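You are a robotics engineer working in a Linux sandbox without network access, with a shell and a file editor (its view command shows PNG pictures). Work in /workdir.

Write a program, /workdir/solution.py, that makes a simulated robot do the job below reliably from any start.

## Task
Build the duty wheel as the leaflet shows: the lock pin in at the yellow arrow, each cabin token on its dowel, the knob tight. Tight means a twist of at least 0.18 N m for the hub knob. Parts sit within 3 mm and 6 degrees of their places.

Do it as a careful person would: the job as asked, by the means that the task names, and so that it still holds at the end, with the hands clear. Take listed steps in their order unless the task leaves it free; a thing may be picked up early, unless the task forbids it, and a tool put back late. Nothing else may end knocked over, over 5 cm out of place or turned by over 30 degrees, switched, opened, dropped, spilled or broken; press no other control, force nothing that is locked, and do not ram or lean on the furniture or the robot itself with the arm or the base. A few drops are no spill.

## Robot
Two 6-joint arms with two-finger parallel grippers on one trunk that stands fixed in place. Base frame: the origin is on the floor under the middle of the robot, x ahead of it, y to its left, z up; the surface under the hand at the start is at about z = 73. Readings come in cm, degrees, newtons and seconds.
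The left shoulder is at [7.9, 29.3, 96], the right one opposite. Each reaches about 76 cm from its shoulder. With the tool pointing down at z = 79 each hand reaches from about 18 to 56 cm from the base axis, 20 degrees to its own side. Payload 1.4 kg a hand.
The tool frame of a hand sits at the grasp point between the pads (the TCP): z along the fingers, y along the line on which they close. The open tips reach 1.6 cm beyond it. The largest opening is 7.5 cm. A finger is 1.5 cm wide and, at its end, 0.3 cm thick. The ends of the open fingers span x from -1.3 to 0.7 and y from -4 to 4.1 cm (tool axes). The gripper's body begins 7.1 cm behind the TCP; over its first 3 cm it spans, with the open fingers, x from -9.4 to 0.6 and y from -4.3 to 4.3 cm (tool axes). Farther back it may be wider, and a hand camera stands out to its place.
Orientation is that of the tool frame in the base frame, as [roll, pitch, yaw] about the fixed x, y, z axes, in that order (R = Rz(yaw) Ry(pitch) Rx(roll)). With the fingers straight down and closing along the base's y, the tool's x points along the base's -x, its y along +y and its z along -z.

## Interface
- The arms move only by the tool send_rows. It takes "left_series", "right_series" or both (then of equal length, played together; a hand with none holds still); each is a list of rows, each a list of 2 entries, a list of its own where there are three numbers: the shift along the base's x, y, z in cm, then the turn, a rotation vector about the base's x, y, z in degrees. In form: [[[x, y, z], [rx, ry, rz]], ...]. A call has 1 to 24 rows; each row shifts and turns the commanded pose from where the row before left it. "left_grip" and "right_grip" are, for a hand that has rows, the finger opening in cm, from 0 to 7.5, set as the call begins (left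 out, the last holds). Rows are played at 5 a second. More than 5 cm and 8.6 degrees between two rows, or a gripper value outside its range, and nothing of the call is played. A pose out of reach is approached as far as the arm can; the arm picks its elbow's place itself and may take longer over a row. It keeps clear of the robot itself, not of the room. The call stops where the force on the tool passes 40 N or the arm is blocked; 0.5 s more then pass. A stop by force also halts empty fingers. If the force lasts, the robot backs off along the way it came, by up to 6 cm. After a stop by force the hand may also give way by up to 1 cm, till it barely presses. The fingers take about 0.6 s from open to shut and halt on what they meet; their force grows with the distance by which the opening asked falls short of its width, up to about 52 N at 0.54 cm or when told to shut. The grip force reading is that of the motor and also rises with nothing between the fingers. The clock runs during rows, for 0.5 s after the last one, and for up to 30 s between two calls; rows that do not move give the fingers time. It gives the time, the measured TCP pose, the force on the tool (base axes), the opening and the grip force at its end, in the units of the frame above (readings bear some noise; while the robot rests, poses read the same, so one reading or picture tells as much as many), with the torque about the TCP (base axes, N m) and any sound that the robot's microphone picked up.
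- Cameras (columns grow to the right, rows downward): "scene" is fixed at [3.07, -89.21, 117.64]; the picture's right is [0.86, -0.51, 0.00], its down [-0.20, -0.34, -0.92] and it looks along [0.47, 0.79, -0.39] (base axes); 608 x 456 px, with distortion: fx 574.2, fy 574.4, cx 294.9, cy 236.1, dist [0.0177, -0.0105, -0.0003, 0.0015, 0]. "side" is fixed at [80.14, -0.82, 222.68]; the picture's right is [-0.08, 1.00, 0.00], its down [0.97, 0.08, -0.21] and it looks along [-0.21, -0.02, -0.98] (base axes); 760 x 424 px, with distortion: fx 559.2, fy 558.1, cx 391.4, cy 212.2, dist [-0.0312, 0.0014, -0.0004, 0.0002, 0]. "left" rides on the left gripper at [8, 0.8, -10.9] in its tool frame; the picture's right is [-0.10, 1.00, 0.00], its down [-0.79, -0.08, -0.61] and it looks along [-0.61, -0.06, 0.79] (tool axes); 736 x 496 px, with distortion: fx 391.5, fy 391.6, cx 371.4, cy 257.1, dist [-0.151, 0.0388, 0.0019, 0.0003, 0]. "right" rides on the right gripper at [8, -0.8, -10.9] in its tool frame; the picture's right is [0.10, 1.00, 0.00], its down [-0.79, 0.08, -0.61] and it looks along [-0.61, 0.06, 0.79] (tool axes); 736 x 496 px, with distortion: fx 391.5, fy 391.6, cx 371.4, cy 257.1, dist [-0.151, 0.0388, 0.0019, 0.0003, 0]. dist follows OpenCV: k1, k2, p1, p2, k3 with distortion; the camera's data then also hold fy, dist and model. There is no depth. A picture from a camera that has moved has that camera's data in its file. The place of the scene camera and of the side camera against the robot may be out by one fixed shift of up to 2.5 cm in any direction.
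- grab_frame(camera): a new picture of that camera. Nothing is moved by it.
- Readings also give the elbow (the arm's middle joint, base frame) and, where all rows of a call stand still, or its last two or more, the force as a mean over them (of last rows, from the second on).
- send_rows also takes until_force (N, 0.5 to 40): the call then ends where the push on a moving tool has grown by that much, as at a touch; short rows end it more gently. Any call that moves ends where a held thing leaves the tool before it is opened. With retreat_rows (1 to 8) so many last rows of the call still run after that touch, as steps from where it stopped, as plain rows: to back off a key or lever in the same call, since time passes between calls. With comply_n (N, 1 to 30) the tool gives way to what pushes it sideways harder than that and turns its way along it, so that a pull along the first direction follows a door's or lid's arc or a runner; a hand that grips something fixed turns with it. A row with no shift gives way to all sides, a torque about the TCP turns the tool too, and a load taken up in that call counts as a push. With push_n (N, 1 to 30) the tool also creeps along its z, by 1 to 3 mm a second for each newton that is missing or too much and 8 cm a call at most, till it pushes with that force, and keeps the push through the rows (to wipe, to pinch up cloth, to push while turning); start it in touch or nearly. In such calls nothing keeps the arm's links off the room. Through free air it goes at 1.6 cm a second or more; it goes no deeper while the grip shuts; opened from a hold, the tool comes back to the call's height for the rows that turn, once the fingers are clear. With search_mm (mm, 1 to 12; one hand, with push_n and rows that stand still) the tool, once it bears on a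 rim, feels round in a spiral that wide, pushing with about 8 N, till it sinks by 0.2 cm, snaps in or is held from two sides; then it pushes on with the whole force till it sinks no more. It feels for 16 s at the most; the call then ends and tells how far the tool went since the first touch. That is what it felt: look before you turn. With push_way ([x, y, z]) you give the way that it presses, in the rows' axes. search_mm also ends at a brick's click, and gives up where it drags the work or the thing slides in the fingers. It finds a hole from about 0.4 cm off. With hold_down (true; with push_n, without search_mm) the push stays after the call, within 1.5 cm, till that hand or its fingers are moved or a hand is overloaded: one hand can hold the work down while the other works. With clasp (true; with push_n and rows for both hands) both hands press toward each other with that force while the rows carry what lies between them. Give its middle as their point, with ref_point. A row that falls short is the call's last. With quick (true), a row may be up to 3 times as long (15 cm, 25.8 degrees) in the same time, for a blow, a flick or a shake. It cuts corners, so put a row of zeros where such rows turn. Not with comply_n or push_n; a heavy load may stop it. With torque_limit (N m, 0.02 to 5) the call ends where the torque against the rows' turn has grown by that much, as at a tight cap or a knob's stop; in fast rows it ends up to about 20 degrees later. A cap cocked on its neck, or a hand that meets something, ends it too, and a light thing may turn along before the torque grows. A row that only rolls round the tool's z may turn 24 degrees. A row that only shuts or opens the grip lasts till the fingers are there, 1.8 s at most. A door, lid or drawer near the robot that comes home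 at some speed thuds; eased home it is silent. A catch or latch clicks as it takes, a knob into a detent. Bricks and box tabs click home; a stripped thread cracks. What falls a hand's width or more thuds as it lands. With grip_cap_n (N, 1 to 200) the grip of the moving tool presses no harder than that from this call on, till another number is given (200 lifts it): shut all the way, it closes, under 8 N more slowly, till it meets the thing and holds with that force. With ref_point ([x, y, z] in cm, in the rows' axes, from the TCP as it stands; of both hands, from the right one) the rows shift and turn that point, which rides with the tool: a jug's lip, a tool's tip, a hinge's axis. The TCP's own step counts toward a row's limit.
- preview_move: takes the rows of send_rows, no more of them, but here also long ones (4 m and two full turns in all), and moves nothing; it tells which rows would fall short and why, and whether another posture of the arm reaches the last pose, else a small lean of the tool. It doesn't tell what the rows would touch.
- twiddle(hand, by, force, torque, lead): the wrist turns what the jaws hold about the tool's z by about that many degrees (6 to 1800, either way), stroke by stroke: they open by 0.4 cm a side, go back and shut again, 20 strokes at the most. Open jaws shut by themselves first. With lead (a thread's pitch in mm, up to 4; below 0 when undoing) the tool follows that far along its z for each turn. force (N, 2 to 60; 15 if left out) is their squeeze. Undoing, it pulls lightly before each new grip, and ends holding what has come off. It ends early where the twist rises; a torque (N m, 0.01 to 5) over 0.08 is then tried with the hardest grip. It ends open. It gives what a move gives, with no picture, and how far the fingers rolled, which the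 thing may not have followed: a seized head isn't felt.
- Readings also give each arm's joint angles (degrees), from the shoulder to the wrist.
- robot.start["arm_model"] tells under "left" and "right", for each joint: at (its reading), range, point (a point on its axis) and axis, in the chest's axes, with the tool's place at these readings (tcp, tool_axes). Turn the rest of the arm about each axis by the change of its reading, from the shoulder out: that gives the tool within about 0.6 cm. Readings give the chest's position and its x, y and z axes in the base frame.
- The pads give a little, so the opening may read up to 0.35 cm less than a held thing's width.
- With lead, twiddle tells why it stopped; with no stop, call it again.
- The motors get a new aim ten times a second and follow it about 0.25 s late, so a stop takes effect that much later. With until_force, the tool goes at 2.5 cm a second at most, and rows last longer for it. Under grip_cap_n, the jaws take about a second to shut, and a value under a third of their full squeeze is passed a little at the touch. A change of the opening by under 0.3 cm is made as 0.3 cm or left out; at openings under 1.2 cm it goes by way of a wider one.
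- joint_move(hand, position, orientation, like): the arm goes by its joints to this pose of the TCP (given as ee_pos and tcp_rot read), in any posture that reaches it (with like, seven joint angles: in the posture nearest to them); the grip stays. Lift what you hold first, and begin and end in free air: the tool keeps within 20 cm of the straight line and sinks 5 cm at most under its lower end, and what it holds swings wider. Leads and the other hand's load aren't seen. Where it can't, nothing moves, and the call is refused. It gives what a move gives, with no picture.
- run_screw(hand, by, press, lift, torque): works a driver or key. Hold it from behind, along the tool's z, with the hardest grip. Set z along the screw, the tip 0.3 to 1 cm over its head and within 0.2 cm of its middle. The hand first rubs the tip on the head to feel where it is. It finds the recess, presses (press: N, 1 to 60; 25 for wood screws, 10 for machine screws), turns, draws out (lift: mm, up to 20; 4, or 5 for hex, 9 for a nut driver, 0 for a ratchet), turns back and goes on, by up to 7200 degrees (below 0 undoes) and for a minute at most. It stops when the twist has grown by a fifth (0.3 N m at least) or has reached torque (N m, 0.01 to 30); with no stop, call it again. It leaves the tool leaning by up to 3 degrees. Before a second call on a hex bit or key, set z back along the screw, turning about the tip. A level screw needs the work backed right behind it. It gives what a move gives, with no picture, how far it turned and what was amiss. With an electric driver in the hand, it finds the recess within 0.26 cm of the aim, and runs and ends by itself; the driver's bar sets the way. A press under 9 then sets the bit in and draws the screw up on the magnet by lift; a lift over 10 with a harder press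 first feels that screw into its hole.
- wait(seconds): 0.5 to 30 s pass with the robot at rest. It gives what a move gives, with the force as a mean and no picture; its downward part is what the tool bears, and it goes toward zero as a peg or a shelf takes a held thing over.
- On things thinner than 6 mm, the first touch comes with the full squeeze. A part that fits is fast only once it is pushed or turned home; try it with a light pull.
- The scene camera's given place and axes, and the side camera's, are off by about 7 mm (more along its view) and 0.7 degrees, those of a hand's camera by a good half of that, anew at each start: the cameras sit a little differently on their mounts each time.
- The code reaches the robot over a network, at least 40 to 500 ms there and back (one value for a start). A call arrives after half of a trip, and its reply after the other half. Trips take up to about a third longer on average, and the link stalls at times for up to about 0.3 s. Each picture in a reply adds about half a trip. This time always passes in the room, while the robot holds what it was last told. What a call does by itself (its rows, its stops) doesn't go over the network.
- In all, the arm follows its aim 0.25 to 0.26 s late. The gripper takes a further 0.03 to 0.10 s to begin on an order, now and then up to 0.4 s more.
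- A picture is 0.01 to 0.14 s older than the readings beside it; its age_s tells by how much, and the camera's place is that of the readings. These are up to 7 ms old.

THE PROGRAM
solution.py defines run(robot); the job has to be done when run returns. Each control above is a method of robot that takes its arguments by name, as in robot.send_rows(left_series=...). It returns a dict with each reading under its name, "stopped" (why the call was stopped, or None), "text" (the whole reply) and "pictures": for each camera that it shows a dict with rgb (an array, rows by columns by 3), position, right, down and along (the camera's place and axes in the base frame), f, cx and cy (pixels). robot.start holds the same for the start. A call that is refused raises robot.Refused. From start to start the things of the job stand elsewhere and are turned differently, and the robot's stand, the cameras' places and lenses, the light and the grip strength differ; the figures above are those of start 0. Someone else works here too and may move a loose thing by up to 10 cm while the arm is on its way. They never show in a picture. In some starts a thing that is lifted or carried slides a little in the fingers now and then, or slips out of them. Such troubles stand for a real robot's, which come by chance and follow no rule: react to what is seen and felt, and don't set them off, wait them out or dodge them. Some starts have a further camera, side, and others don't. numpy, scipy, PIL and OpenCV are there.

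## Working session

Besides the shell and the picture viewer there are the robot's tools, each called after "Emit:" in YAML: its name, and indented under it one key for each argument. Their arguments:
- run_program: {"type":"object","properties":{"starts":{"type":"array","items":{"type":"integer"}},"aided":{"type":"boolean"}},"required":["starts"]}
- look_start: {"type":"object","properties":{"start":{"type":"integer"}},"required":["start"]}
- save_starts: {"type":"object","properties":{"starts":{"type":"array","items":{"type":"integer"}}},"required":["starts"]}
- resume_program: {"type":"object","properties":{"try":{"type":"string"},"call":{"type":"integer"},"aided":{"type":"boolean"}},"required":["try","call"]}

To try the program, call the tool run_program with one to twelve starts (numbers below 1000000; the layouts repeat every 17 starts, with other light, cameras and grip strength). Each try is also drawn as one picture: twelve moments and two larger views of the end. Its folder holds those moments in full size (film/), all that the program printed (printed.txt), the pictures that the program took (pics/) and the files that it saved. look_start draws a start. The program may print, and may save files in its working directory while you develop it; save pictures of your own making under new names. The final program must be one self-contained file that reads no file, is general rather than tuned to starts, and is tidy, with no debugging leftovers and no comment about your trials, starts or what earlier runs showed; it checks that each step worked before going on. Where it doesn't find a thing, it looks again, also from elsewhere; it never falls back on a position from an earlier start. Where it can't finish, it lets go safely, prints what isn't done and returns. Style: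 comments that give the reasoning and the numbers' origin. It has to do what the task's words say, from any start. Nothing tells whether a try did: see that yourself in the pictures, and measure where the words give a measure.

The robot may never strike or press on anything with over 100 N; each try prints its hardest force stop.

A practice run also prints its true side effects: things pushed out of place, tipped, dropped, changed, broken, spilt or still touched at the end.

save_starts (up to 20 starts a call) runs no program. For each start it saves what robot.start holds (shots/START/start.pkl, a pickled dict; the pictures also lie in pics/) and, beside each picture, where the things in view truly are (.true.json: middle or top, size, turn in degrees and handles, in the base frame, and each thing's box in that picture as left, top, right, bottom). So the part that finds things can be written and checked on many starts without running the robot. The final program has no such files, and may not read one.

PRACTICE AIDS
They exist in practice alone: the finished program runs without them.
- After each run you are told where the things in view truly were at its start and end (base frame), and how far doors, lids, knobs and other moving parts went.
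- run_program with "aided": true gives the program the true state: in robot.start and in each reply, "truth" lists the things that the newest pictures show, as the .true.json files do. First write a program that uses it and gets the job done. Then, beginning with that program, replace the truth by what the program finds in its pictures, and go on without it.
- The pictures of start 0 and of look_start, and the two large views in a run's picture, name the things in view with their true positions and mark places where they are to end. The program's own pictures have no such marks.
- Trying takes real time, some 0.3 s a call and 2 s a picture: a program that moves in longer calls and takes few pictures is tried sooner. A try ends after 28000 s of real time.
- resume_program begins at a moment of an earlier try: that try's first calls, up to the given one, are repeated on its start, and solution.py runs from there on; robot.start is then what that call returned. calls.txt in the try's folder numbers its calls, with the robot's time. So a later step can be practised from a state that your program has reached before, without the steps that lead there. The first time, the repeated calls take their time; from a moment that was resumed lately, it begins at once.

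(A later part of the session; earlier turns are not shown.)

```bash
cd /workdir && sed -n 300,600p src/80_work.py
```

```text
            if name == "knob" or self.press_home(grasp, wheel, height, axes, known):
                turned = wrap((hand.pose * grasp.held).yaw - wheel.yaw)
                self.release(grasp)
                return turned
            self.lift(hand, grasp.held.place, BOARD_TOP + ENTRY[name] + 0.5 - (hand.pose * grasp.held).place[2], 0)
        raise Trouble(f"the {name} does not go home")

    def seated(self, view, name):
        """The wheel's pose, and the height of the part's foot if the view shows it on its peg."""
        wheel, seat = self.locate(view), self.seat(name)
        if name == "knob":
            seat[2] = self.knob_height
        part = fit_part(view, wheel * Pose(seat), name, 0.07, (10, 6, 4, 2.5, 2), self.lookalikes(view, name))
        keep(f"done {part.score:.2f}", view, part)
        foot = wheel.local(part.place)
        trace("done", name, foot - seat, foot[2], part.score, part.share)
        return wheel, foot[2] if part.score > 0.45 and (np.abs(foot - seat) < 0.3).all() else None

    def in_place(self, name, view=None):
        """Whether a part is seen on its peg, in the view given or in one of four taken from elsewhere."""
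        place = self.board.at(self.seat(name))
        others = filter(None, (self.overlook(hand, place, distance, yaw) for distance in (26, 32, 40)
                               for hand in self.nearest_first(place) for yaw in (0, 50)))
        views = itertools.chain(filter(None, [view]), itertools.islice(others, 4))
        return any(self.seated(seen, name)[1] is not None for seen in views)

    def check(self, name, view):
        if not self.in_place(name, view):
            self.built.remove(name)
            self.dropped.add(name)
            self.near = self.board.at(self.seat(name))
            raise Trouble(f"the {name} did not stay in its place")

    # ---- the disc

    def measure_disc(self, view):
        """Fit board and disc each by itself, to learn how the disc is turned on its stud."""
        reaches = (14, 9, 6, 4, 2.5, 2)
        rough = fit(view, self.board * self.disc, lambda pose: mounted_rim_marks(view, pose), [0.5, 0.5, 0.3, 0.5, 0.5, 1], (25, 12, 6))
        disc = fit(view, rough * self.disc.inverse(), lambda pose: self.wheel_marks(view, pose)[1], [0.5, 0.5, 0.3, 0.5, 0.5, 3], reaches)
        board = fit(view, Pose(disc.place, self.board.axes), lambda pose: self.wheel_marks(view, pose)[0],
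                    [0.15, 0.15, 0.25, 0.4, 0.4, 1.5], reaches)
        keep("disc", view, disc, board)
        seen = board.inverse() * disc * self.disc
        trace("disc", seen.place, seen.yaw, seen.lean, disc.share, disc.count, board.share, board.count)
        if min(disc.share, board.share) < 0.6 or norm(seen.place - SEAT["disc"] * UP) > 0.6:
            raise Trouble("the disc is not down on its stud")
        self.board = lying(board)
        self.disc = Pose(SEAT["disc"] * UP, rot_z(seen.yaw))
        return board * seen

    def twisting_stance(self, name):
        """The grasp that can turn a part on the stud through the widest angle, and its least and greatest yaw."""
        place, solids = self.board.at(self.seat(name)), self.solids(name)
        options = []
        for cost, grasp in self.grasps(name):
            stances = grasp.stances(place, solids, grasp.opening, grasp.rise)
            yaws = sorted(yaw for cost, yaw in stances if cost < 2.4)
            for run in np.split(yaws, np.flatnonzero(np.diff(yaws) > 11) + 1):
                if len(run) > 4:
                    options.append((min(run[-1] - run[0], 150) - 30 * (cost + stances[0][0]), grasp, run[0], run[-1]))
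        if not options:
            raise Trouble(f"no hand can turn the {name}")
        return max(options, key=lambda option: option[0])[1:]

    def turn_disc(self):
        grasp, low, high = self.twisting_stance("disc")
        self.grasp, hand = grasp, grasp.hand
        self.give_way_to(hand)
        for _ in range(8):
            by = float(np.clip(-self.disc.yaw, low - high, high - low))
            yaw = (low + high - by) / 2
            place = self.board.at(self.seat("disc"))
            self.travel(hand, self.above(hand, grasp.foot, place, grasp.axes(yaw), 7), grasp.opening, but="disc")
            disc = self.measure_disc(hand.look())
            self.aligned = abs(self.disc.yaw) < 0.7
            if self.aligned:
                return
            by = float(np.clip(-self.disc.yaw, low - high, high - low))
            hand.settle(grasp.foot, disc.place + 0.2 * UP, grasp.axes(yaw), 4.2)
            if not hand.shut(grasp.width, 20):
                raise Trouble("the fingers missed the hub")
            start = hand.pose
            hand.twist(grasp.foot, start.at(grasp.foot), start.axes, by, step=5)
            turned = turn_of(hand.pose.axes @ start.axes.T)[2]
            trace("turned", by, turned)
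            self.disc = Pose(self.disc.place, rot_z(turned) @ self.disc.axes)
            self.release(grasp)
        raise Trouble("the red hole does not come to the arrow")

    # ---- the knob

    def see_knob(self, hand):
        """Where the knob's foot is.  Its height is reckoned from the turns, and corrected where it shows."""
        wheel, height = self.seated(hand.look(), "knob")
        if height is not None:
            self.knob_height += 0.7 * (height - self.knob_height)
        return wheel.at(self.knob_height * UP)

    def screw_knob(self):
        """Run the knob down its thread stroke by stroke, then tighten it.

        The grip serves as a slip clutch.  At 8 N it lets go at some 0.15 N m, far too little to turn the board along.
        """
        grasp, low, high = self.twisting_stance("knob")
        self.grasp, hand = grasp, grasp.hand
        stroke, middle = min(high - low, 180), (low + high) / 2
        point = grasp.foot - 0.25 * grasp.axes(0).T @ UP  # a little higher than for carrying, well clear of the hub
        first, sink = grasp.axes(middle + stroke / 2), THREAD * stroke / 360 * UP
        trace("screw", hand.side, grasp.pitch, low, high)
        self.give_way_to(hand)
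        self.travel(hand, self.above(hand, point, self.board.at(KNOB_ON * UP), first, 4.5), 5.4, but="knob")
        hand.settle(point, self.see_knob(hand), first, 3.2)
        # What the hand misses by at the start of a stroke, and how far the knob seems to move in the
        # course of one: that is the error left in the arm's calibration, and the stroke follows it.
        lead, drift = np.zeros(3), np.zeros(3)
        for count in range(int(9 * 360 / stroke)):  # the knob needs 5.6 turns
            place = self.see_knob(hand)
            miss = place - hand.pose.at(point)
            trace("   miss", miss, "board", self.board.place, self.board.yaw)
            lead += 0.7 * miss * (count > 0)
            if norm(miss * [1, 1, 0.6]) > 0.55:
                self.lift(hand, point, 1.5, 0)
                hand.settle(point, place, first, 3.2)
            if not hand.shut(grasp.width, 8):
                raise Trouble("the fingers missed the knob")
            hand.twist(point, place, first, -stroke, drift - sink)
            trace("   stroke", drift, hand.pose.at(point) - place, "F", hand.reply[hand.side + "_ft_force"], "T", hand.reply[hand.side + "_wrist_torque"], hand.reply[hand.side + "_grasp_force"])
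            hand.grip(5.4, 2)
            self.knob_height = max(self.knob_height - sink[2], SEAT["knob"])
            if count < 2:
                drift = (self.see_knob(hand) - place) * [1, 1, 0]
            if self.knob_height > SEAT["knob"] + 0.05 and count * stroke < 6 * 360:
                hand.twist(point, place + drift, rot_z(-stroke) @ first, stroke, lead - drift - sink)
                continue
            for to, shift in ((grasp.axes(middle + 20), drift / 2), (first, lead - sink)):
                start = hand.pose
                hand.twist(point, start.at(point), start.axes, turn_of(to @ start.axes.T)[2], place + shift - start.at(point))
                if to is not first and self.tighten(grasp, point, place + shift, to):
                    return self.release(grasp)
        raise Trouble("the knob does not come tight")

    def tighten(self, grasp, point, place, axes):
        """Turn on in short steps with a firm grip; True if the twist then shows that the knob is tight.

        A seated knob's twist rises by 0.02 N m a degree, and at 0.6 the board would turn along.  Up to
        0.12 of the reading is the joints' friction, so it has to pass 0.33 for the 0.18 that is asked.
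        """
        hand, twist = grasp.hand, 0.0
        if not hand.shut(grasp.width, 36):
            raise Trouble("the fingers missed the knob")
        for turned in range(0, 42, 6):
            hand.twist(point, place, rot_z(-turned) @ axes, -6, step=2.5)
            twist = max(twist, hand.reply[hand.side + "_wrist_torque"][2])
            trace("   TWIST", hand.reply[hand.side + "_wrist_torque"], "lag", turn_of(hand.pose.axes @ (rot_z(-turned - 6) @ axes).T), hand.reply[hand.side + "_grasp_force"])
            if twist > 0.38 or turned >= 12 and twist < 0.17:
                break
        self.tight = twist > 0.33
        if self.tight:
            print(f"The knob was tightened to a reading of {twist:.2f} N m.")
        else:
            hand.grip(None, 2)
            hand.grip(5.4, 3)
        return self.tight

    # ---- the steps in their order

    def add(self, name):
        """Take the part one step toward its seat."""
        if name not in self.loose:
            if name in self.dropped and name != "disc" and self.in_place(name):
                return self.built.append(name)
            self.search(name, self.near)
        self.near = self.loose[name].place
        # Beyond 66 cm the elbow would be too straight to aim well.  The pin would topple if it were dragged.
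        distance = min(hand.distance(self.near) for hand in self.hands) * (name not in ("pin", "disc"))
        plan = self.plan(name) if distance < 66 else None
        if plan is None:
            trace("=====", name, "DRAG")
            if distance < 52:
                raise Trouble(f"no hand can get at the {name}")
            return self.draw_near(name)
        route, spot = plan
        cost, grasp, take_yaw, put_yaw = route
        self.grasp, hand, known = grasp, grasp.hand, None
        trace("=====", name, cost, hand.side, grasp.pitch, take_yaw, put_yaw, spot)
        if name == "disc" and spot is None:
            # The disc will hide the board from this hand's camera, so the way down is tried without it.
            self.give_way_to(hand)
            place = self.board.at(ENTRY[name] * UP)
            self.travel(hand, self.above(hand, grasp.foot, place, grasp.axes(put_yaw), 2.7), grasp.opening)
            hand.rehearse(grasp.foot, place, grasp.axes(put_yaw))
            known = self.locate(hand.look())
        if not self.approach(grasp, take_yaw, grasp.opening):
            return
        self.pick(grasp, take_yaw)
        if spot is not None:
            return self.set_down(grasp, spot, put_yaw)
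        turned = self.put_on(grasp, put_yaw, known)
        self.built.append(name)
        if name == "disc":
            self.disc = Pose(SEAT[name] * UP, rot_z(turned))
            self.measure_disc(hand.look())
        else:
            self.check(name, hand.look())

    def audit(self):
        """A last look at what lies open, in case a hand has brushed it since."""
        hand = self.nearest_first(self.board.place)[0]
        view = self.overlook(hand, self.board.at(0.4 * LOCK), 34)
        for name in ("pin", *TOKENS):
            self.check(name, view)
        self.audited = True

    def recover(self):
        """Get the hand clear and empty after a step has gone wrong."""
        grasp, self.grasp = self.grasp, None
        if grasp is not None:
            hand, name = grasp.hand, grasp.name
            self.failures.append(grasp)
            self.aligned &= name != "pin"
            foot = hand.pose.at(grasp.foot)
            on_stud = norm(self.board.local(foot)[:2]) < 3
            # A knob that has caught its thread would take the whole wheel along, so it is left where it is.
            caught = name == "knob" and on_stud and foot[2] < BOARD_TOP + ENTRY[name] + 0.4
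            holding = grasp.held is not None and hand.opening > grasp.width - 0.6 and not caught
            if not holding:
                if grasp.held is not None:
                    self.near, grasp.held = foot, None
                    self.dropped.add(name)
                hand.grip(grasp.opening)
            self.lift(grasp.hand, grasp.foot, max(BOARD_TOP + 5.5 - foot[2], 0.5) if on_stud else 3, 5)
            if holding:
                self.grasp = grasp
                self.set_down(grasp, *grasp.origin)
        for hand in self.hands:
            if hand.astray:
                self.park(hand)
                hand.regain()
        if self.lost:
            self.find_wheel()

    def next_step(self):
        """What the leaflet asks for next, in words and as a call; None when the wheel is built."""
        if not self.surveyed:
            return "find the board and the parts", self.survey
        for name in ORDER:
            if name == "pin" and name not in self.built and not self.aligned:
                return "turn the red hole to the arrow", self.turn_disc
            if name not in self.built:
                return f"put on the {name}", functools.partial(self.add, name)
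        if not self.tight:
            return "tighten the knob", self.screw_knob
        return None if self.audited else ("look the wheel over", self.audit)

    def attempt(self, action):
        """Run a step; False if it went wrong."""
        try:
            action()
            return True
        except (Trouble, self.robot.Refused) as trouble:
            trace("TROUBLE", trouble)
            print(f"Trouble: {trouble}.")
            return False

    def build(self):
        attempts = collections.Counter()
        while step := self.next_step():
            words, action = step
            attempts[words] += 1
            if attempts[words] > 9:
                return
            self.grasp = None
            checkpoint(self, f"{words.split()[0]}_{words.split()[-1]}{attempts[words]}")
            if not self.attempt(action) and not any(self.attempt(self.recover) for _ in range(3)):
                return

    def finish(self):
        """Leave the hands empty and clear of the table, and tell what is not done."""
        for hand in self.hands:
            if self.grasp and self.grasp.held and self.grasp.hand is hand:
                self.attempt(functools.partial(self.release, self.grasp))
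            self.attempt(functools.partial(self.park, hand))
        missing = [f"the {name} is not on" for name in ORDER if name not in self.built]
        missing += ["the knob is not tight"] * (not self.tight)
        print("Not done: " + ", ".join(missing) + "." if missing else "The duty wheel is built.")


def run(robot):
    job = Job(robot)
    job.build()
    job.finish()
```

```bash
cd /workdir && cat src/20_view.py src/30_things.py
```

```text
# ----------------------------------------------------------------- pictures

# The table in cells of half a centimetre; rows run along y, columns along x.
CELL = 0.5
GRID = np.stack(np.meshgrid(np.arange(10, 100, CELL), np.arange(-75, 75, CELL), [0.0]), -1)[:, :, 0]


class View:
    """A picture with the pose of its camera; the colours are balanced on the table's."""

    def __init__(self, picture, camera):
        self.place, self.axes = camera.place, camera.axes
        self.focal = np.array([picture["f"], picture.get("fy", picture["f"])])
        self.middle = np.array([picture["cx"], picture["cy"]])
        self.dist = np.array(picture.get("dist", [0] * 5), float)
        # The slight blur takes out most of the grain and leaves edges where they are.
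        self.rgb = cv2.GaussianBlur(np.float32(picture["rgb"]), (0, 0), 0.7)
        self.hidden = np.zeros(self.rgb.shape[:2], np.float32)
        self.masks = {}

    def within(self, frame):
        """The same view, with the camera's pose given in another frame."""
        other = copy.copy(self)
        other.place, other.axes = frame.local(self.place), frame.axes.T @ self.axes
        return other

    def screened(self, mask):
        """The same view, with more of it hidden."""
        other = copy.copy(self)
        other.hidden = np.maximum(self.hidden, mask)
        return other

    def project(self, points):
        c = (np.asarray(points, float) - self.place) @ self.axes
        depth = np.maximum(c[..., 2], 1e-3)
        x, y = np.clip(c[..., 0] / depth, -3, 3), np.clip(c[..., 1] / depth, -3, 3)
        r = np.minimum(x * x + y * y, 3)
        k1, k2, p1, p2 = self.dist[:4]
        g = 1 + k1 * r + k2 * r * r
        return np.stack([x * g + 2 * p1 * x * y + p2 * (r + 2 * x * x),
                         y * g + 2 * p2 * x * y + p1 * (r + 2 * y * y)], -1) * self.focal + self.middle

    def on_level(self, pixel, z):
        """Where a pixel's ray meets the level z; None if it does not."""
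        lens = np.array([[self.focal[0], 0, self.middle[0]], [0, self.focal[1], self.middle[1]], [0, 0, 1]])
        flat = cv2.undistortPointsIter(np.array([[pixel]], float), lens, self.dist, None, None, (3, 30, 1e-8))
        ray = self.axes @ np.r_[flat.ravel(), 1]
        return self.place + ray * (z - self.place[2]) / ray[2] if ray[2] < -0.05 else None

    def sees(self, points):
        pixels = self.project(points)
        height, width = self.hidden.shape
        inside = ((pixels > 4) & (pixels < [width - 5, height - 5])).all(-1)
        ahead = (np.asarray(points) - self.place) @ self.axes[:, 2] > 3
        return inside & ahead & (sample(self.hidden, pixels) < 0.5)

    def mask(self, colour):
        if colour not in self.masks:
            self.masks[colour] = np.float32(COLOURS[colour](*self.channels()))
        return self.masks[colour]

    def contrast(self, colour):
        if (colour,) not in self.masks:
            self.masks[(colour,)] = sum(share * channel for share, channel in zip(CONTRAST[colour], self.channels()))
        return self.masks[(colour,)]

    def channels(self):
        """Red over green, blue over green and brightness, as logarithms."""
        if "channels" not in self.masks:
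            r, g, b = cv2.split(np.log(self.rgb + 10))
            self.masks["channels"] = (r - g, b - g, (r + g + b) / 3)
        return self.masks["channels"]

    def lightness(self, channel=0):
        """Logarithm of one channel: its steps are the same in light and in shade."""
        if channel not in self.masks:
            self.masks[channel] = np.log(self.rgb[..., channel] + 20)
        return self.masks[channel]

    def plan(self, image, z):
        """The image as seen from straight above on the level z, and which cells are in view."""
        cells = GRID + z * UP
        return sample(image, self.project(cells)), self.sees(cells)


# The table is scaled to this colour.  The classes are drawn round the clusters that the
# materials then form in View.channels, with room for shade and glare.
TABLE_RGB = np.array([125.0, 100.0, 65.0])
COLOURS = {
    "red": lambda r, b, y: (r > 0.45) & (r + b > 0.27) & (b < 0.05),
    "orange": lambda r, b, y: (b < -0.75) & (r > np.minimum(0.45 - 0.14 * b, 0.66)) & (r < 1) & (y > 3.5),
    "yellow": lambda r, b, y: (b < -0.8) & (r < 0.38) & (r > 0),
    "green": lambda r, b, y: (r < -0.08) & (b < -0.42),
    "blue": lambda r, b, y: (b > 0.15) & (r < 0.1),
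    "purple": lambda r, b, y: (b > 0.12) & (r > 0.22),
    "brass": lambda r, b, y: (b < -0.72) & (r > 0.25) & (r < 0.7),
    "black": lambda r, b, y: (r > -0.04) & (r < 0.42) & (b < 0.1) & ((b > -0.4) | (y < 3.6))
                             & (y < 4.12 + 1.5 * np.maximum(b + 0.28, 0)),
    "board": lambda r, b, y: (r < -0.05) & (b > -0.4) & (b < 0) & (y < 4.8),
    "cream": lambda r, b, y: (r > -0.1) & (r < 0.26) & (b > -0.34) & (b < -0.14) & (y > 4.5),
    "paper": lambda r, b, y: (np.abs(r) < 0.2) & (b > -0.22) & (y > 4.75),
    "table": lambda r, b, y: (r > 0.08) & (r < 0.36) & (b < -0.32) & (b > -0.6) & (y > 4.1),
}
# Mixtures of the same channels that are higher on a part than on table, board or disc, shaded or not.
CONTRAST = {"red": (1, 0.3, 0), "orange": (0.5, -0.7, 0), "yellow": (0, -1, 0), "green": (-0.8, -0.5, 0),
            "blue": (-0.4, 0.9, 0), "purple": (0.4, 0.9, 0), "brass": (0, -0.8, -0.5), "black": (0.5, 0.3, -1)}
# Parts put on earlier that such a mixture does not tell from the part in hand.
LOOKALIKES = {"red": ["pin"], "orange": ["yellow"], "collar": ["yellow", "orange"], "knob": ["red", "purple", "pin"]}


def sample(image, pixels):
    flat = np.float32(pixels).reshape(-1, 2)
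    padded = np.resize(flat, (len(flat) // 1024 + 1, 1024, 2))  # remap wants a map of modest sides
    values = cv2.remap(image, padded, None, cv2.INTER_LINEAR, borderMode=cv2.BORDER_REPLICATE)
    return values.reshape((-1,) + image.shape[2:])[:len(flat)].reshape(pixels.shape[:-1] + image.shape[2:])


def find_edges(view, marks, pixels, normals, reach):
    """How far along each normal the key image falls by more than floor, to a fraction of a pixel."""
    t = np.arange(-reach - 1, reach + 1.01, 0.5)
    profile = sample(marks.key, pixels[:, None] + normals[:, None] * t[:, None])
    fall, t, floor = profile[:, :-4] - profile[:, 4:], t[2:-2], marks.floor
    # A near edge that is clear enough beats a stronger one farther off.
    best = (np.minimum(fall, 4 * floor + 0.2 * fall) * np.exp(-0.5 * (t / reach) ** 2)).argmax(1)
    offset, found = t[best], fall[np.arange(len(best)), best] > floor
    s = np.arange(-2.5, 2.51, 0.5)
    between = s[1:] - 0.25
    for _ in range(2):  # the middle of the colour change, which no threshold biases
        colours = sample(view.rgb, pixels[:, None] + normals[:, None] * (offset[:, None] + s)[..., None])
        change = (np.diff(colours, axis=1) * (colours[:, 8] - colours[:, 2])[:, None]).sum(-1)
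        weight = np.maximum(change, 0) ** 2 * np.exp(-0.5 * (between / 1.8) ** 2) + 1e-9
        offset = offset + weight @ between / weight.sum(1)
    return offset, found & (np.abs(offset) < reach + 1)


@dataclass
class Marks:
    """Points on a thing's edges, in its own frame, and the image in which those edges show.

    Seen from the camera, the key image is higher by floor or more on the left of the tangents.
    """

    points: np.ndarray
    tangents: np.ndarray
    key: np.ndarray
    floor: float
    weight: float = 1.0

    def moved(self, pose):
        return replace(self, points=pose.at(self.points), tangents=self.tangents @ pose.axes.T)

    def without(self, view, pose, hidden):
        shown = sample(hidden, view.project(pose.at(self.points))) < 0.5
        return replace(self, points=self.points[shown], tangents=self.tangents[shown])


def match_edges(view, pose, marks, reach, covered):
    """For each visible mark: its point, the edge found for it, the normal there and a weight."""
    rows = []
    for m in marks:
        world = pose.at(m.points)
        shown = view.sees(world)
        if covered is not None:
            shown &= sample(covered, view.project(world)) < 0.5
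        if not shown.any():
            continue
        pixels = view.project(world[shown])
        along = view.project(world[shown] + 0.01 * m.tangents[shown] @ pose.axes.T) - pixels
        normals = along[:, ::-1] * [-1, 1] / (np.linalg.norm(along, axis=1, keepdims=True) + 1e-12)
        offset, found = find_edges(view, m, pixels, normals, reach)
        rows.append(np.c_[m.points[shown], pixels + normals * offset[:, None], normals, found * m.weight])
    return np.vstack(rows) if rows else np.zeros((0, 8))


def fit(view, guess, marks_for, leeway, reaches, covered=None):
    """Move a model until its marks lie on the picture's edges.

    leeway is how far the guess may be out: three shifts in cm, three turns in degrees.
    Edges are sought within each of the reaches (pixels) in turn.
    """
    pose, swell = Pose(guess.place, guess.axes), 0.0
    # Blur and shade move all edges outward or inward by some 0.3 pixels.  That is fitted as
    # a seventh number, or it would be taken for a change of distance.
    prior = 1 / np.r_[leeway, 0.3] ** 2
    for reach in reaches:
        rows = match_edges(view, pose, marks_for(pose), reach, covered)
        if len(rows) < 6:
            return Pose(guess.place, guess.axes)
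        points, targets, normals, weights = rows[:, :3], rows[:, 3:5], rows[:, 5:7], rows[:, 7]
        for _ in range(4):
            world = pose.at(points)
            pixels = view.project(world)
            miss = ((targets - pixels) * normals).sum(1) - swell
            slope = np.stack([((view.project(world + e) - pixels) * normals).sum(1) * 1000
                              for e in np.eye(3) / 1000], 1)
            slope = np.c_[slope, np.radians(np.cross(world - pose.place, slope)), np.ones(len(rows))]
            # Edges more than half the reach off are most likely another thing's.
            w = weights / (1 + (2 * miss / reach) ** 2) ** 2 / (reach / 4) ** 2
            step = np.linalg.solve(slope.T @ (slope * w[:, None]) + np.diag(prior),
                                   slope.T @ (w * miss) + prior * np.r_[change(pose, guess), -swell])
            pose.place, pose.axes, swell = pose.place + step[:3], turn(step[3:6]) @ pose.axes, swell + step[6]
    good = (weights > 0) & (np.abs(miss) < 1.5)
    pose.count, pose.share = int(good.sum()), float(good.mean())
    pose.rows, pose.miss, pose.swell = rows, miss, swell  # DEV
    return pose


def line(a, b, count):
    a, b = np.array(a, float), np.array(b, float)
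    return a + np.outer((np.arange(count) + 0.5) / count, b - a), np.tile((b - a) / norm(b - a), (count, 1))


def circle(radius, z, count, middle=(0, 0)):
    a = np.arange(count) * 2 * np.pi / count
    return (np.c_[middle[0] + radius * np.cos(a), middle[1] + radius * np.sin(a), np.full(count, z)],
            np.c_[-np.sin(a), np.cos(a), np.zeros(count)])


def joined(pieces):
    return np.vstack([p[0] for p in pieces]), np.vstack([p[1] for p in pieces])


def lathe(profile, middle=(0, 0), count=72):
    """Points on a round thing with this profile of (radius, height)."""
    return np.vstack([circle(radius, z, count, middle)[0] for radius, z in profile])


def outline(view, pose, profile, middle=(0, 0), spacing=4.0):
    """Points and tangents, some pixels apart, on the outline of a convex round thing."""
    points = lathe(profile, middle)
    c = (pose.at(points) - view.place) @ view.axes
    flat = c[:, :2] / np.maximum(c[:, 2:], 0.5) * view.focal
    hull = cv2.convexHull(np.float32(flat), clockwise=True, returnPoints=False).ravel()
    hull = np.r_[hull, hull[0]]
    run = np.r_[0, np.cumsum(np.linalg.norm(np.diff(flat[hull], axis=0), axis=1))]
    at = np.linspace(0, run[-1], int(np.clip(run[-1] / spacing, 16, 160)), endpoint=False)
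    piece = np.searchsorted(run, at, side="right") - 1
    start, way = points[hull[piece]], points[hull[piece + 1]] - points[hull[piece]]
    part = (at - run[piece]) / (run[piece + 1] - run[piece])
    return start + way * part[:, None], way / np.linalg.norm(way, axis=1, keepdims=True)


def paint(view, canvas, points):
    """Fill the convex shape of these points into a mask."""
    if ((points - view.place) @ view.axes[:, 2]).max() > 1:
        cv2.fillConvexPoly(canvas, cv2.convexHull(np.int32(view.project(points).round())), 1)
    return canvas


def grown(mask, pixels):
    return cv2.dilate(mask, cv2.getStructuringElement(cv2.MORPH_ELLIPSE, (2 * pixels + 1,) * 2))


# ------------------------------------------------------------------- things
# All sizes (cm) are measured from hand-camera pictures.  Round parts are given as
# profiles of (radius, height above their foot).

TOKENS = ["blue", "yellow", "red", "green", "purple", "orange"]  # leaflet: clockwise from the arrow
PROFILE = {name: [(2.08, 0), (2.08, 1.47), (2.05, 1.5)] for name in TOKENS}
PROFILE.update(spacer=[(2.5, 0), (2.5, 0.9)], collar=[(1.38, 0), (1.38, 0.8)],
               knob=[(1.7, 0), (1.7, 1.7), (1.2, 2.2)], pin=[(0.9, 2.6), (0.9, 5.2), (0.6, 5.5)],
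               disc=[(10, 0), (10, 0.8)])
HEIGHT = {**{name: profile[-1][1] for name, profile in PROFILE.items()}, "disc": 2.4}
COLOUR = {**{name: name for name in TOKENS},
          "spacer": "black", "knob": "black", "collar": "brass", "pin": "red", "disc": "cream"}
HUB = [(1.6, 0.8), (1.6, 2.4)]
DOWEL = [(0.4, 0.8), (0.4, 1.58), (0.3, 1.68)]
SHANK = [(0.45, 0), (0.45, 2.6)]
BORE = 0.54
BOARD_TOP = TABLE + 1.4  # the board is 1.2 thick and stands on pads
# The board's frame has its origin on its top face and y toward the arrow; in the
# disc's frame y points to the red hole, so the two agree once the disc is locked.
STUD = [(0.5, 0), (0.5, 5.05)]
LOCK = np.array([0, 8.6, 0.0])


def dowel_of(token):
    return rot_z(-30 - 60 * TOKENS.index(token)) @ [0, 6.6, 0]


def board_marks(view, pose, rim_only=False):
    """The board's outline, its five ticks, its arrow and its six holes."""
    eye, key = pose.local(view.place), view.lightness(0)
    marks = []
    for quarter in map(rot_z, range(0, 360, 90)):
        # On a side that faces the camera the outline is the foot, which shadows blur.
        near = (eye @ quarter)[1] > 15
        marks.append(Marks(*line(quarter @ [-14.5, 15, -1.2 * near], quarter @ [14.5, 15, -1.2 * near], 40),
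                           key, 0.1, 0.3 if near else 1.0))
    if rim_only:
        return marks
    printed = []
    for sixth in map(rot_z, range(60, 360, 60)):
        printed += [line(sixth @ [0.1, 10.4, 0], sixth @ [0.1, 14.45, 0], 11),
                    line(sixth @ [-0.1, 14.45, 0], sixth @ [-0.1, 10.4, 0], 11),
                    line(sixth @ [0.03, 14.6, 0], sixth @ [-0.03, 14.6, 0], 3),
                    line(sixth @ [-0.03, 10.26, 0], sixth @ [0.03, 10.26, 0], 3)]
    arrow = np.array([[0, 10.42, 0], [1.8, 14.38, 0], [-1.8, 14.38, 0]])
    for a, b in zip(arrow, np.roll(arrow, -1, 0)):
        printed.append(line(0.9 * a + 0.1 * b, 0.1 * a + 0.9 * b, 12))
    holes = [circle(0.6, 0, 10, (rot_z(a) @ LOCK)[:2]) for a in range(0, 360, 60)]
    return marks + [Marks(*joined(printed), key, 0.1), Marks(*joined(holes), -key, 0.1, 0.3)]


def rim_marks(view):
    """The edge of the disc's cream face."""
    return [Marks(*circle(10, 0.8, 150), view.lightness(2), 0.12)]


def mounted_rim_marks(view, pose):
    """The disc's outline on the board.  Its side may be lit like its face, but is never green."""
    points, tangents = circle(10, 0.8, 150)
    near = points[:, :2] @ pose.local(view.place)[:2] > 100
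    return [Marks(points[~near], tangents[~near], view.lightness(2), 0.12),
            Marks(points[near] * [1, 1, 0], tangents[near], view.channels()[0], 0.08)]


def face_marks(view, pose):
    """The red ring and the dowels, which are warmer in colour than the face."""
    warmth = view.lightness(0) - view.lightness(2)
    dowels = joined([outline(view, pose, DOWEL, dowel_of(name)[:2]) for name in TOKENS])
    return [Marks(*circle(1.04, 0.8, 24, LOCK[:2]), warmth, 0.2), Marks(*dowels, warmth, 0.08)]


def hub_marks(view, pose):
    return [Marks(*outline(view, pose, HUB), view.lightness(0) - view.lightness(2), 0.08)]


def disc_marks(view, pose):
    bore = Marks(*circle(BORE, 2.4, 16), -view.lightness(0), 0.2)
    return rim_marks(view) + face_marks(view, pose) + hub_marks(view, pose) + [bore]


def part_marks(view, pose, name):
    """The outline of a small part, found where its colour ends."""
    points, tangents = outline(view, pose, PROFILE[name], spacing=2.5)
    shown = points[:, 2] < 5.45  # seen aslant, the pin's flat top mirrors what lies behind it
    return [Marks(points[shown], tangents[shown], view.contrast(COLOUR[name]), 0.13)]


def find_board(view):
    """Rough pose of the board, up to quarter turns, as the best fitting dark green square."""
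    green, seen = view.plan(view.mask("board"), BOARD_TOP)
    evidence = np.float32((2 * green - 1) * seen)
    steps = np.arange(-24, 24.1, CELL)
    cells = np.stack(np.meshgrid(steps, steps, [0.0]), -1)[:, :, 0]
    best = (0, None)
    for yaw in range(0, 90, 3):
        extent = np.abs(cells @ rot_z(yaw)).max(-1)
        # The middle counts for nothing, because the disc may lie there.
        template = (extent < 15) * (np.linalg.norm(cells, axis=-1) > 10.5) - 1.0 * (extent > 15) * (extent < 17)
        _, score, _, (column, row) = cv2.minMaxLoc(cv2.filter2D(evidence, -1, np.float32(template),
                                                                borderType=cv2.BORDER_CONSTANT))
        if score > best[0]:
            best = (score, Pose(GRID[row, column] + BOARD_TOP * UP, rot_z(yaw)))
    return best[1] if best[0] * CELL ** 2 > 150 else None  # a whole board scores about 700 cm^2


def fit_board(view, guess, covered=None):
    """Exact pose of the board from a guess that is good to some 2 cm and 5 degrees."""
    leeway = [2, 2, 1.5, 3, 3, 4]
    rough = fit(view, guess, lambda pose: board_marks(view, pose, True), leeway, (30, 18, 10), covered)
    # That wide search can catch the leaflet's edge behind the board's, so the guess gets a try of its own.
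    return max((fit(view, start, lambda pose: board_marks(view, pose), leeway, (10, 7, 4, 2.5, 2), covered)
                for start in (guess, rough)), key=lambda pose: pose.count)


def search_board(view, covered=None):
    """Exact pose of the board with no guess.  Only the arrow tells a half turn, so it has to be in view."""
    for tilt in (0, 4, -4):  # until it is calibrated, a camera may look higher or lower by that much
        frame = Pose(view.place, turn(tilt * view.axes[:, 0])) * Pose(-view.place)
        tilted = view.within(frame)
        rough = find_board(tilted)
        if rough is not None:
            fits = [fit_board(tilted, Pose(rough.place, rot_z(a) @ rough.axes), covered) for a in range(0, 360, 90)]
            best = max(fits, key=lambda pose: pose.count + 200 * arrow_share(tilted, pose))
            if best.share > 0.8 and best.count > 100 and arrow_share(tilted, best) > 0.3:
                return frame * best
    return None


def arrow_share(view, pose):
    inside = pose.at([[x, y, 0] for x in (-0.4, 0, 0.4) for y in (12.2, 13, 13.8)])
    return float((sample(view.mask("yellow"), view.project(inside)) * view.sees(inside)).mean())


def silhouette(view, pose, profile, middle=(0, 0)):
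    return paint(view, np.zeros_like(view.hidden), pose.at(lathe(profile, middle, 24)))


def likeness(view, pose, name):
    """From 0 to 1: how well the part's colour fills its outline and stops there."""
    inside = silhouette(view, pose, PROFILE[name])
    band = grown(inside, 5) - grown(inside, 2)
    free, colour = 1 - view.hidden, view.mask(COLOUR[name])
    whole = view.sees(pose.at(lathe(PROFILE[name], count=24))).mean()
    if whole < 0.5 or not (band * free).any():
        return 0.0
    filled = (colour * inside * free).sum() / max((inside * free).sum(), 1)
    spilt = (colour * band * free).sum() / (band * free).sum()
    return float(min(filled / 0.6, 1) * (1 - 0.6 * spilt) * pose.share * min(whole / 0.8, 1))  # lettering takes up to 40 %


def fit_part(view, guess, name, leeway=1.0, reaches=(8, 5, 3, 2), covered=None):
    """A part that stands upright on a level which the arm knows to 2 mm."""
    pose = fit(view, guess, lambda pose: part_marks(view, pose, name), [leeway, leeway, 0.2, 0.3, 0.3, 1], reaches, covered)
    pose.score = likeness(view, pose, name)
    return pose


def spot_parts(view, name, level=TABLE):
    """All patches that could be this part standing on that level, best first."""
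    mask = np.uint8(view.mask(COLOUR[name]) * (1 - view.hidden))
    mask = cv2.morphologyEx(cv2.morphologyEx(mask, cv2.MORPH_OPEN, np.ones((2, 2))), cv2.MORPH_CLOSE, np.ones((5, 5)))
    _, _, stats, middles = cv2.connectedComponentsWithStats(mask)
    height = (PROFILE[name][0][1] + PROFILE[name][-1][1]) / 2
    found = []
    for area, middle in zip(stats[1:, cv2.CC_STAT_AREA], middles[1:]):
        place = view.on_level(middle, level + height) if area > 40 else None
        if place is not None and on_table(place):
            guess = Pose(place - height * UP)
            if 0.3 < area / max(silhouette(view, guess, PROFILE[name]).sum(), 1) < 2.2:
                found.append(fit_part(view, guess, name))
    return sorted(found, key=lambda pose: -pose.score)


def on_table(place):
    """Within the stretch that the arms can work on."""
    return 14 < place[0] < 88 and abs(place[1]) < 66


def fit_disc(view, guess, leeway=(2, 2, 0.3, 0.5, 0.5, 5), covered=None):
    rough = fit(view, guess, lambda _: rim_marks(view), leeway, (25, 12, 6), covered)
    return fit(view, rough, lambda pose: disc_marks(view, pose), leeway, (8, 5, 3, 2), covered)


def spot_disc(view, level=TABLE):
    """The disc as a cream circle, turned to where its rim shows the red ring."""
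    cream, seen = view.plan(view.mask("cream"), level + 0.8)
    steps = np.arange(-13, 13.1, CELL)
    radius = np.hypot(*np.meshgrid(steps, steps))
    template = np.float32(1.0 * (radius < 10) - 1.0 * (radius > 10) * (radius < 13))
    match = cv2.filter2D(np.float32((2 * cream - 1) * seen), -1, template, borderType=cv2.BORDER_CONSTANT)
    _, score, _, (column, row) = cv2.minMaxLoc(match)
    if score * CELL ** 2 < 230:  # a whole disc scores about 500 cm^2
        return None
    rough = fit(view, Pose(GRID[row, column] + level * UP), lambda _: rim_marks(view),
                [2, 2, 0.3, 0.5, 0.5, 1], (20, 10, 5, 3))
    ring = circle(0.82, 0.8, 16, LOCK[:2])[0]
    yaws = np.arange(0, 360, 1.5)
    redness = [sample(view.mask("red"), view.project(rough.at(ring @ rot_z(a).T))).mean() for a in yaws]
    if max(redness) < 0.3:
        return None
    pose = fit_disc(view, Pose(rough.place, rough.axes @ rot_z(yaws[np.argmax(redness)])))
    pose.score = pose.share
    return pose
```

```bash
cd /workdir && cat src/50_calibrate.py src/60_plan.py; cat w/harness.py; cat w/e4.py; cat w/raw.py; cat w/build.sh
```

```text
# -------------------------------------------------------------- calibration

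PARK = {"left": np.array([10.0, 0, 100, 70, 0, 0]), "right": np.array([-15.0, 0, 100, 70, 0, 0])}
# Views of the board that spread over reach, height and wrist angle: distance, yaw, pitch.
BOARD_VIEWS = [(36, 0, 10), (31, 50, 0), (26, 0, -5), (31, -50, 0), (26, -20, 28), (36, 15, 35)]


def viewpoint(hand, target, distance, yaw=0.0, pitch=0.0):
    """Joints that show a target in the picture's upper half, clear of the fingers.

    yaw counts from the target's bearing.  Both angles give way until the pose is in reach.
    """
    sight = hand.lens.place + distance * (rot_y(-18) @ UP)
    choices = sorted(itertools.product(range(0, 61, 10), range(-30, 51, 5)), key=lambda c: c[0] + 1.5 * abs(c[1]))
    for less, more in choices:
        axes = tool_axes(hand.bearing(target) + np.sign(yaw) * max(abs(yaw) - less, 0), pitch + more)
        q = hand.joints_for(sight, np.asarray(target, float), axes)
        # The fingertips stay 4 cm above the stud, and the camera in front of the robot's deck.
        if q is not None and pitch + more < 52:
            tool = forward(hand.shoulder, q)
            if tool.at(TIP)[2] > 83.5 and tool.at(hand.lens.place)[0] > 19:
                return q
    return None


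def calibrate(hands, sightings):
    """Find each joint's offset and each camera's turn on its mount; returns the board's pose.

    A sighting is a hand, its readings and the board's pose in its camera's frame.  The board is
    level and of known height, and all sightings of both hands have to agree on where it is.
    """
    hand, read, seen = sightings[0]
    first = forward(hand.shoulder, hand.true(read)) * hand.lens * seen
    # For each arm: six joint offsets, the camera's turn about the fingers and a small rest shift.
    usual = np.array([1.5, 1.5, 2, 3, 3, 3] + [0.5] * 3 + [0.15] * 3)

    def adopt(x):
        for hand, own in zip(hands, x[3:].reshape(len(hands), -1)):
            hand.offsets, hand.shoulder = own[:6], true_shoulder(hand.side, own[:6]) + own[9:]
            hand.lens = Pose([0, 0, 0], turn(own[6:9])) * hand.mount
            hand.zeroing = SHOULDER[hand.side] - hand.shoulder
        return Pose([*(first.place[:2] + x[:2]), BOARD_TOP], rot_z(first.yaw + x[2]))

    def misses(x):
        board = adopt(x)
        rows = [change(forward(hand.shoulder, hand.true(read)), board * (hand.lens * seen).inverse())
                for hand, read, seen in sightings]
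        # A sighting is good to 1 mm and 0.2 degrees.
        return np.r_[np.ravel(rows / np.repeat([0.1, 0.2], 3)), np.ravel(x[3:].reshape(len(hands), -1) / usual)]

    rough = least_squares(misses, np.zeros(3 + len(usual) * len(hands)))
    solved = least_squares(misses, rough.x, loss="cauchy", f_scale=2)  # now and then a sighting is far out
    trace("calibration", [sum(s[0] is h for s in sightings) for h in hands], (solved.fun[:6 * len(sightings)].reshape(-1, 6) * np.repeat([0.1, 0.2], 3)).std(0), solved.x[3:9], solved.x[15:21])
    return adopt(solved.x)


def fixed_view(picture):
    """The view of a camera that stands in the room; good to some centimetres only."""
    u, _, vt = np.linalg.svd(np.c_[picture["right"], picture["down"], picture["along"]])
    view = View(picture, Pose(picture["position"], u @ vt))
    view.rgb *= table_gain(view)
    return view


# ----------------------------------------------------------------- planning

class Solid:
    """An upright prism over a convex outline: something that the hand has to keep clear of."""

    def __init__(self, corners, top, taper=0.0):
        hull = cv2.convexHull(np.float32(corners)[:, :2].copy())[:, 0].astype(float)
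        sides = np.roll(hull, -1, 0) - hull
        self.normals = sides[:, ::-1] * [1, -1] / np.linalg.norm(sides, axis=1, keepdims=True)
        self.distances = (self.normals * hull).sum(1)
        self.top, self.taper = top, taper

    def gap(self, points):
        beside = (points[:, :2] @ self.normals.T - self.distances).max(1) + self.taper * (points[:, 2] - TABLE)
        return float(np.maximum(beside, points[:, 2] - self.top).min())


def clearance(points, solids):
    return min(solid.gap(points) for solid in solids)


def round_solid(pose, profile):
    return Solid(pose.at(lathe(profile, count=12)), pose.place[2] + profile[-1][1])


def slab(near, far, top):
    return Solid([[near, -99], [far, -99], [far, 99], [near, 99]], top)


# The deck that the arms stand on, and the arms' bases.
BODY = [slab(-20, 16.3, 84.8), slab(-20, 12.5, 100)]
# The robot itself keeps this box round the gripper out of this slab, as preview_move shows.
SHELL, DECK = np.array(list(itertools.product((-9.4, -4.4, 0.6), (-6, 0, 6), (-5, -12)))), slab(-20, 17.2, 86.8)


@functools.lru_cache(maxsize=64)
def hand_points(opening):
    """Points on fingers, gripper body and camera, in tool axes."""
    points = []
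    for z in (1.7, 1.0, 0.3, -0.4, -1.1, -2.2, -3.6, -5.0, -6.5):
        thick = np.interp(-z, [-1.7, 1.04, 3.59, 4.8], [0.3, 0.8, 1.8, 2.6])
        back = np.interp(-z, [-1.7, -1.45, 2.15, 6.5], [-0.2, -0.9, -4.1, -8])
        for x, y in ((0.5, 0), (0.5, thick), (0.25 + back / 2, 0), (0.25 + back / 2, thick), (back, 0), (back, 0.4)):
            points += [(x, s * (y + opening / 2), z) for s in (1, -1)]
    points += itertools.product((-9.4, -4.4, 0.6), (-5, -2.5, 0, 2.5, 5), (-7.1, -12))
    camera = [(2, -9.6), (4, -10.5), (6.3, -10.5), (8, -10.5), (9.7, -9.5), (11.1, -11.4), (7.7, -14)]
    return np.array(points + [(x, y, z) for x, z in camera for y in (-2.9, -1, 1, 2.9)], float)


class Grasp:
    """How a part stands in a hand that is pitched forward, and so has to be pitched to set it down."""

    # Width between the pads, opening to pass over it, and the fingertips' height over the part's foot.
    # The tips go as low as a thin part needs; on the pin they stay above its holder, in or beside which it stands.
    SIZES = {**{name: (4.2, 5.8, 0.35) for name in TOKENS},
             "spacer": (5.0, 6.6, 0.15), "collar": (2.8, 4.4, 0.15), "knob": (3.4, 5.0, 0.45),
             "disc": (3.2, 5.0, 1.15), "pin": (1.8, 3.6, 3.8)}

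    def __init__(self, hand, name, pitch):
        self.hand, self.name, self.pitch = hand, name, pitch
        self.width, self.opening, self.height = self.SIZES[name]
        if pitch > 50 and name == "pin":  # the camera then hangs below the fingertips
            self.height += 0.6
        up = self.axes(0).T @ UP
        # The part's axis crosses the middle of the pad's end; the more the hand is pitched, the
        # nearer that has to be to the corner which then hangs lowest.
        through = TIP + [-0.2 + 0.012 * min(pitch, 47), 0, 0]
        self.foot = through - up * (((through - FINGER) @ up).max() + self.height)
        self.held = None  # the part's pose in the tool frame, while it is in the fingers
        self.measured = False  # whether that pose has been seen since the fingers shut
        self.origin = None  # where and at what yaw it was picked up

    def axes(self, yaw):
        return tool_axes(yaw, self.pitch)

    @property
    def rise(self):
        """Height from which the open fingers come down, clear of the part's top while they still sway."""
        return max(HEIGHT[self.name] - self.height + 1.3, 2.5)

    def stance(self, place, yaw, solids, opening, rise):
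        """Cost of holding the part at this place with the hand at this yaw; infinite if it cannot."""
        axes = self.axes(yaw)
        low = self.hand.joints_for(self.foot, place, axes)
        if low is None or self.hand.joints_for(self.foot, place + rise * UP, axes) is None:
            return np.inf
        points = (hand_points(opening) - self.foot) @ axes.T + place
        # What is behind the fingers should have 0.7 cm more room, for it sways more and is not seen.
        swayed = points - np.outer(hand_points(opening)[:, 2] < -4, 0.7 * UP)
        room = clearance(swayed, solids)
        if swayed[:, 2].min() < TABLE - 0.3 or room < 0.1 and clearance(points, solids) < 0.1:
            return np.inf
        if DECK.gap(self.hand.as_read(low).at(SHELL)) < 0:
            return np.inf
        sight = np.linspace(place + self.height * UP, place + axes @ (self.hand.lens.place - self.foot), 12)
        screened = clearance(sight[2:], solids) < 0
        near_limit = np.maximum(8 - np.minimum(low - Q_LOW, Q_HIGH - low), 0).sum()
        stretch = max(62 - low[2] - min(self.hand.elbow_error(low), 0), 0) / 22  # a straight arm aims worse
        aside = wrap(yaw - self.hand.bearing(place)) / 70
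        return aside ** 2 + 3 * max(1 - room, 0) ** 2 + 0.04 * near_limit + stretch ** 2 + 3 * screened

    def stances(self, place, solids, opening, rise):
        """Cost and yaw of all stances that serve, cheapest first."""
        yaws = self.hand.bearing(place) + np.r_[-100:101:10, -15:16:10]
        costs = [self.stance(place, yaw, solids, opening, rise) for yaw in yaws]
        return sorted((cost, yaw) for cost, yaw in zip(costs, yaws) if cost < np.inf)


# Leaning back gets the camera clear of the deck; leaning forward adds reach, until it would touch the table.
PITCHES = (-30, -15, 0, 8, 15, 20, 25, 30, 35, 40, 44, 47, 50, 54, 57, 60, 63)


# ======== development harness
import pickle, os, sys, time, traceback
np.set_printoptions(precision=2, suppress=True, linewidth=200)
class Proxy:
    calls=0; t=0; log=None; pics=0
    def __init__(s,robot): Proxy.robot=robot; s.start=robot.start; s.Refused=robot.Refused
    def __getattr__(s,n):
        if n.startswith('__'): raise AttributeError(n)
        f=getattr(Proxy.robot,n)
        def call(**k):
            r=f(**k); Proxy.calls+=1; Proxy.t=r.get('t',Proxy.t)
            if n=='grab_frame': Proxy.pics+=1
            if r.get('truth'): TRUTH.update({t['name']:t for t in r['truth']})
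            return r
        return call
    def __reduce__(s): return (_proxy,())
TRUTH={}
def _proxy(): return Proxy.me
def trace(*a):
    if Proxy.log is None: Proxy.log=open('trace.txt','w')
    f=lambda x: f'{x:.2f}' if isinstance(x,(float,np.floating)) else str(x)
    print(f'[{Proxy.calls} {Proxy.t:.0f}s]',*map(f,a),file=Proxy.log,flush=True)
def keep(tag,v,*poses):
    if Proxy.log is None: return
    os.makedirs('dbg',exist_ok=True)
    if not hasattr(v,'dbg'):
        v.dbg=np.ascontiguousarray(np.uint8(v.rgb.clip(0,255))[:,:,::-1]); v.tag=f'{Proxy.calls:04d}'
        cs,_=cv2.findContours(np.uint8(v.hidden>.5),cv2.RETR_LIST,cv2.CHAIN_APPROX_NONE); cv2.drawContours(v.dbg,cs,-1,(0,200,200),1)
        pickle.dump(dict(pic=v.picture,place=v.place,axes=v.axes,tool=(v.tool.place,v.tool.axes),hidden=np.packbits(v.hidden>.5),gain=v.gain),open(f'dbg/{v.tag}.pkl','wb')) if SAVE_RAW else None
    for q in poses:
        if q is None or not hasattr(q,'rows'): continue
        for r,m in zip(q.rows,q.miss):
            x,y=np.int32(r[3:5]+.5); cv2.rectangle(v.dbg,(int(x),int(y)),(int(x)+1,int(y)),(0,255,0) if r[7] and abs(m)<1.2 else (0,0,255) if r[7] else (255,0,0),-1)
    v.txt=getattr(v,'txt',0)+1; cv2.putText(v.dbg,f'{v.tag} {tag}',(5,495-14*v.txt),0,.45,(255,255,255))
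    cv2.imwrite(f'dbg/{v.tag}.jpg',v.dbg,[cv2.IMWRITE_JPEG_QUALITY,93])
SAVE_RAW=True
def checkpoint(job,tag):
    for h in job.hands: h.reply={k:v for k,v in h.reply.items() if k not in('pictures','truth')}
    def dump(o):
        if isinstance(o,Pose): return ('P',o.place,o.axes)
        if isinstance(o,(Hand,Solid,Grasp)): return ('O',type(o).__name__,{k:dump(v) for k,v in o.__dict__.items() if k!='robot' and k!='hand'})
        if isinstance(o,dict): return {k:dump(v) for k,v in o.items()}
        if isinstance(o,list): return [dump(v) for v in o]
        return o
    pickle.dump((Proxy.calls,dump({k:v for k,v in job.__dict__.items() if k!='robot'})),open(f'state_{tag}.pkl','wb')); trace('CHECKPOINT',tag)
def restore(cls,robot,path):
    def load(o):
        if isinstance(o,tuple) and len(o)==3 and isinstance(o[0],str) and o[0]=='P': return Pose(o[1],o[2])
        if isinstance(o,tuple) and len(o)==3 and isinstance(o[0],str) and o[0]=='O':
            x=object.__new__(globals()[o[1]]); x.__dict__.update(load(o[2]))
            if o[1]=='Hand': x.robot=robot
            return x
        if isinstance(o,dict): return {k:load(v) for k,v in o.items()}
        if isinstance(o,list): return [load(v) for v in o]
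        return o
    Proxy.calls,d=pickle.load(open(path,'rb')); job=cls(robot) if robot is not None and False else object.__new__(cls)
    job.__dict__.update(load(d)); job.robot=robot; job.lost=job.lost or None
    for h in job.hands:
        if not hasattr(h,'zeroing') and hasattr(h,'shoulder'): h.zeroing=SHOULDER[h.side]-h.shoulder; h.aimed=h.q
    return job
def guarded(f):
    def run(robot):
        robot=Proxy.me=Proxy(robot)
        try: f(robot)
        except Exception as e:
            trace('CRASH',traceback.format_exc()); print('CRASH',e)
    return run


@guarded
def run(robot):
    job=Job(robot); job.build(); job.finish()
    trace('FINISHED' if job.audited else 'GIVE UP')
import sys,pickle; sys.path.insert(0,'/workdir/w')
from sol import *
def raw(path):
    d=pickle.load(open(path,'rb')); h,w=d['pic']['rgb'].shape[:2]
    v=View(d['pic'],Pose(d['place'],d['axes'])); v.rgb*=d['gain']; v.hidden=np.float32(np.unpackbits(d['hidden'])[:h*w].reshape(h,w)); v.tool=Pose(*d['tool']); v.picture=d['pic']; v.gain=d['gain']
    return v
def crop(v,centre,half,scale,sets=(),gamma=.7):
    c=np.int32(v.project(centre)); x0,y0=max(c[0]-half,0),max(c[1]-half,0)
    im=np.uint8(255*((v.picture['rgb']*v.gain).clip(0,255)/255)**gamma)[y0:y0+2*half,x0:x0+2*half,::-1]
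    im=cv2.copyMakeBorder(im,0,2*half-im.shape[0],0,2*half-im.shape[1],cv2.BORDER_CONSTANT)
    im=cv2.resize(im,None,fx=scale,fy=scale,interpolation=cv2.INTER_CUBIC)
    for pts,col in zip(sets,[(0,255,0),(0,0,255),(255,0,255),(255,255,0)]*5):
        for p in (v.project(pts)-[x0,y0]+.5)*scale-.5: cv2.circle(im,(int(round(p[0])),int(round(p[1]))),1,col,-1)
    return im
import json
from PIL import Image
def shot(job,path):
    """(hand, picture, read) from a run's pics/NNN_side.png"""
    j=json.load(open(path[:-4]+'.json')); j['rgb']=np.array(Image.open(path).convert('RGB'))
    h=job.hands[path.endswith('right.png')]
    u,_,vt=np.linalg.svd(np.c_[j['right'],j['down'],j['along']]); tool=Pose(j['position'],u@vt)*lens_mount(h.side).inverse()
    return h,j,inverse(SHOULDER[h.side],tool.place,tool.axes)
#!/bin/bash
# usage: build.sh [dev file]  -> solution.py (with harness) ; always writes w/sol.py
cd /workdir
cat src/[0-9]*.py w/harness.py > w/sol.py
if [ -n "$1" ]; then cat w/sol.py "$@" > solution.py; fi
python -m py_compile w/sol.py solution.py
```

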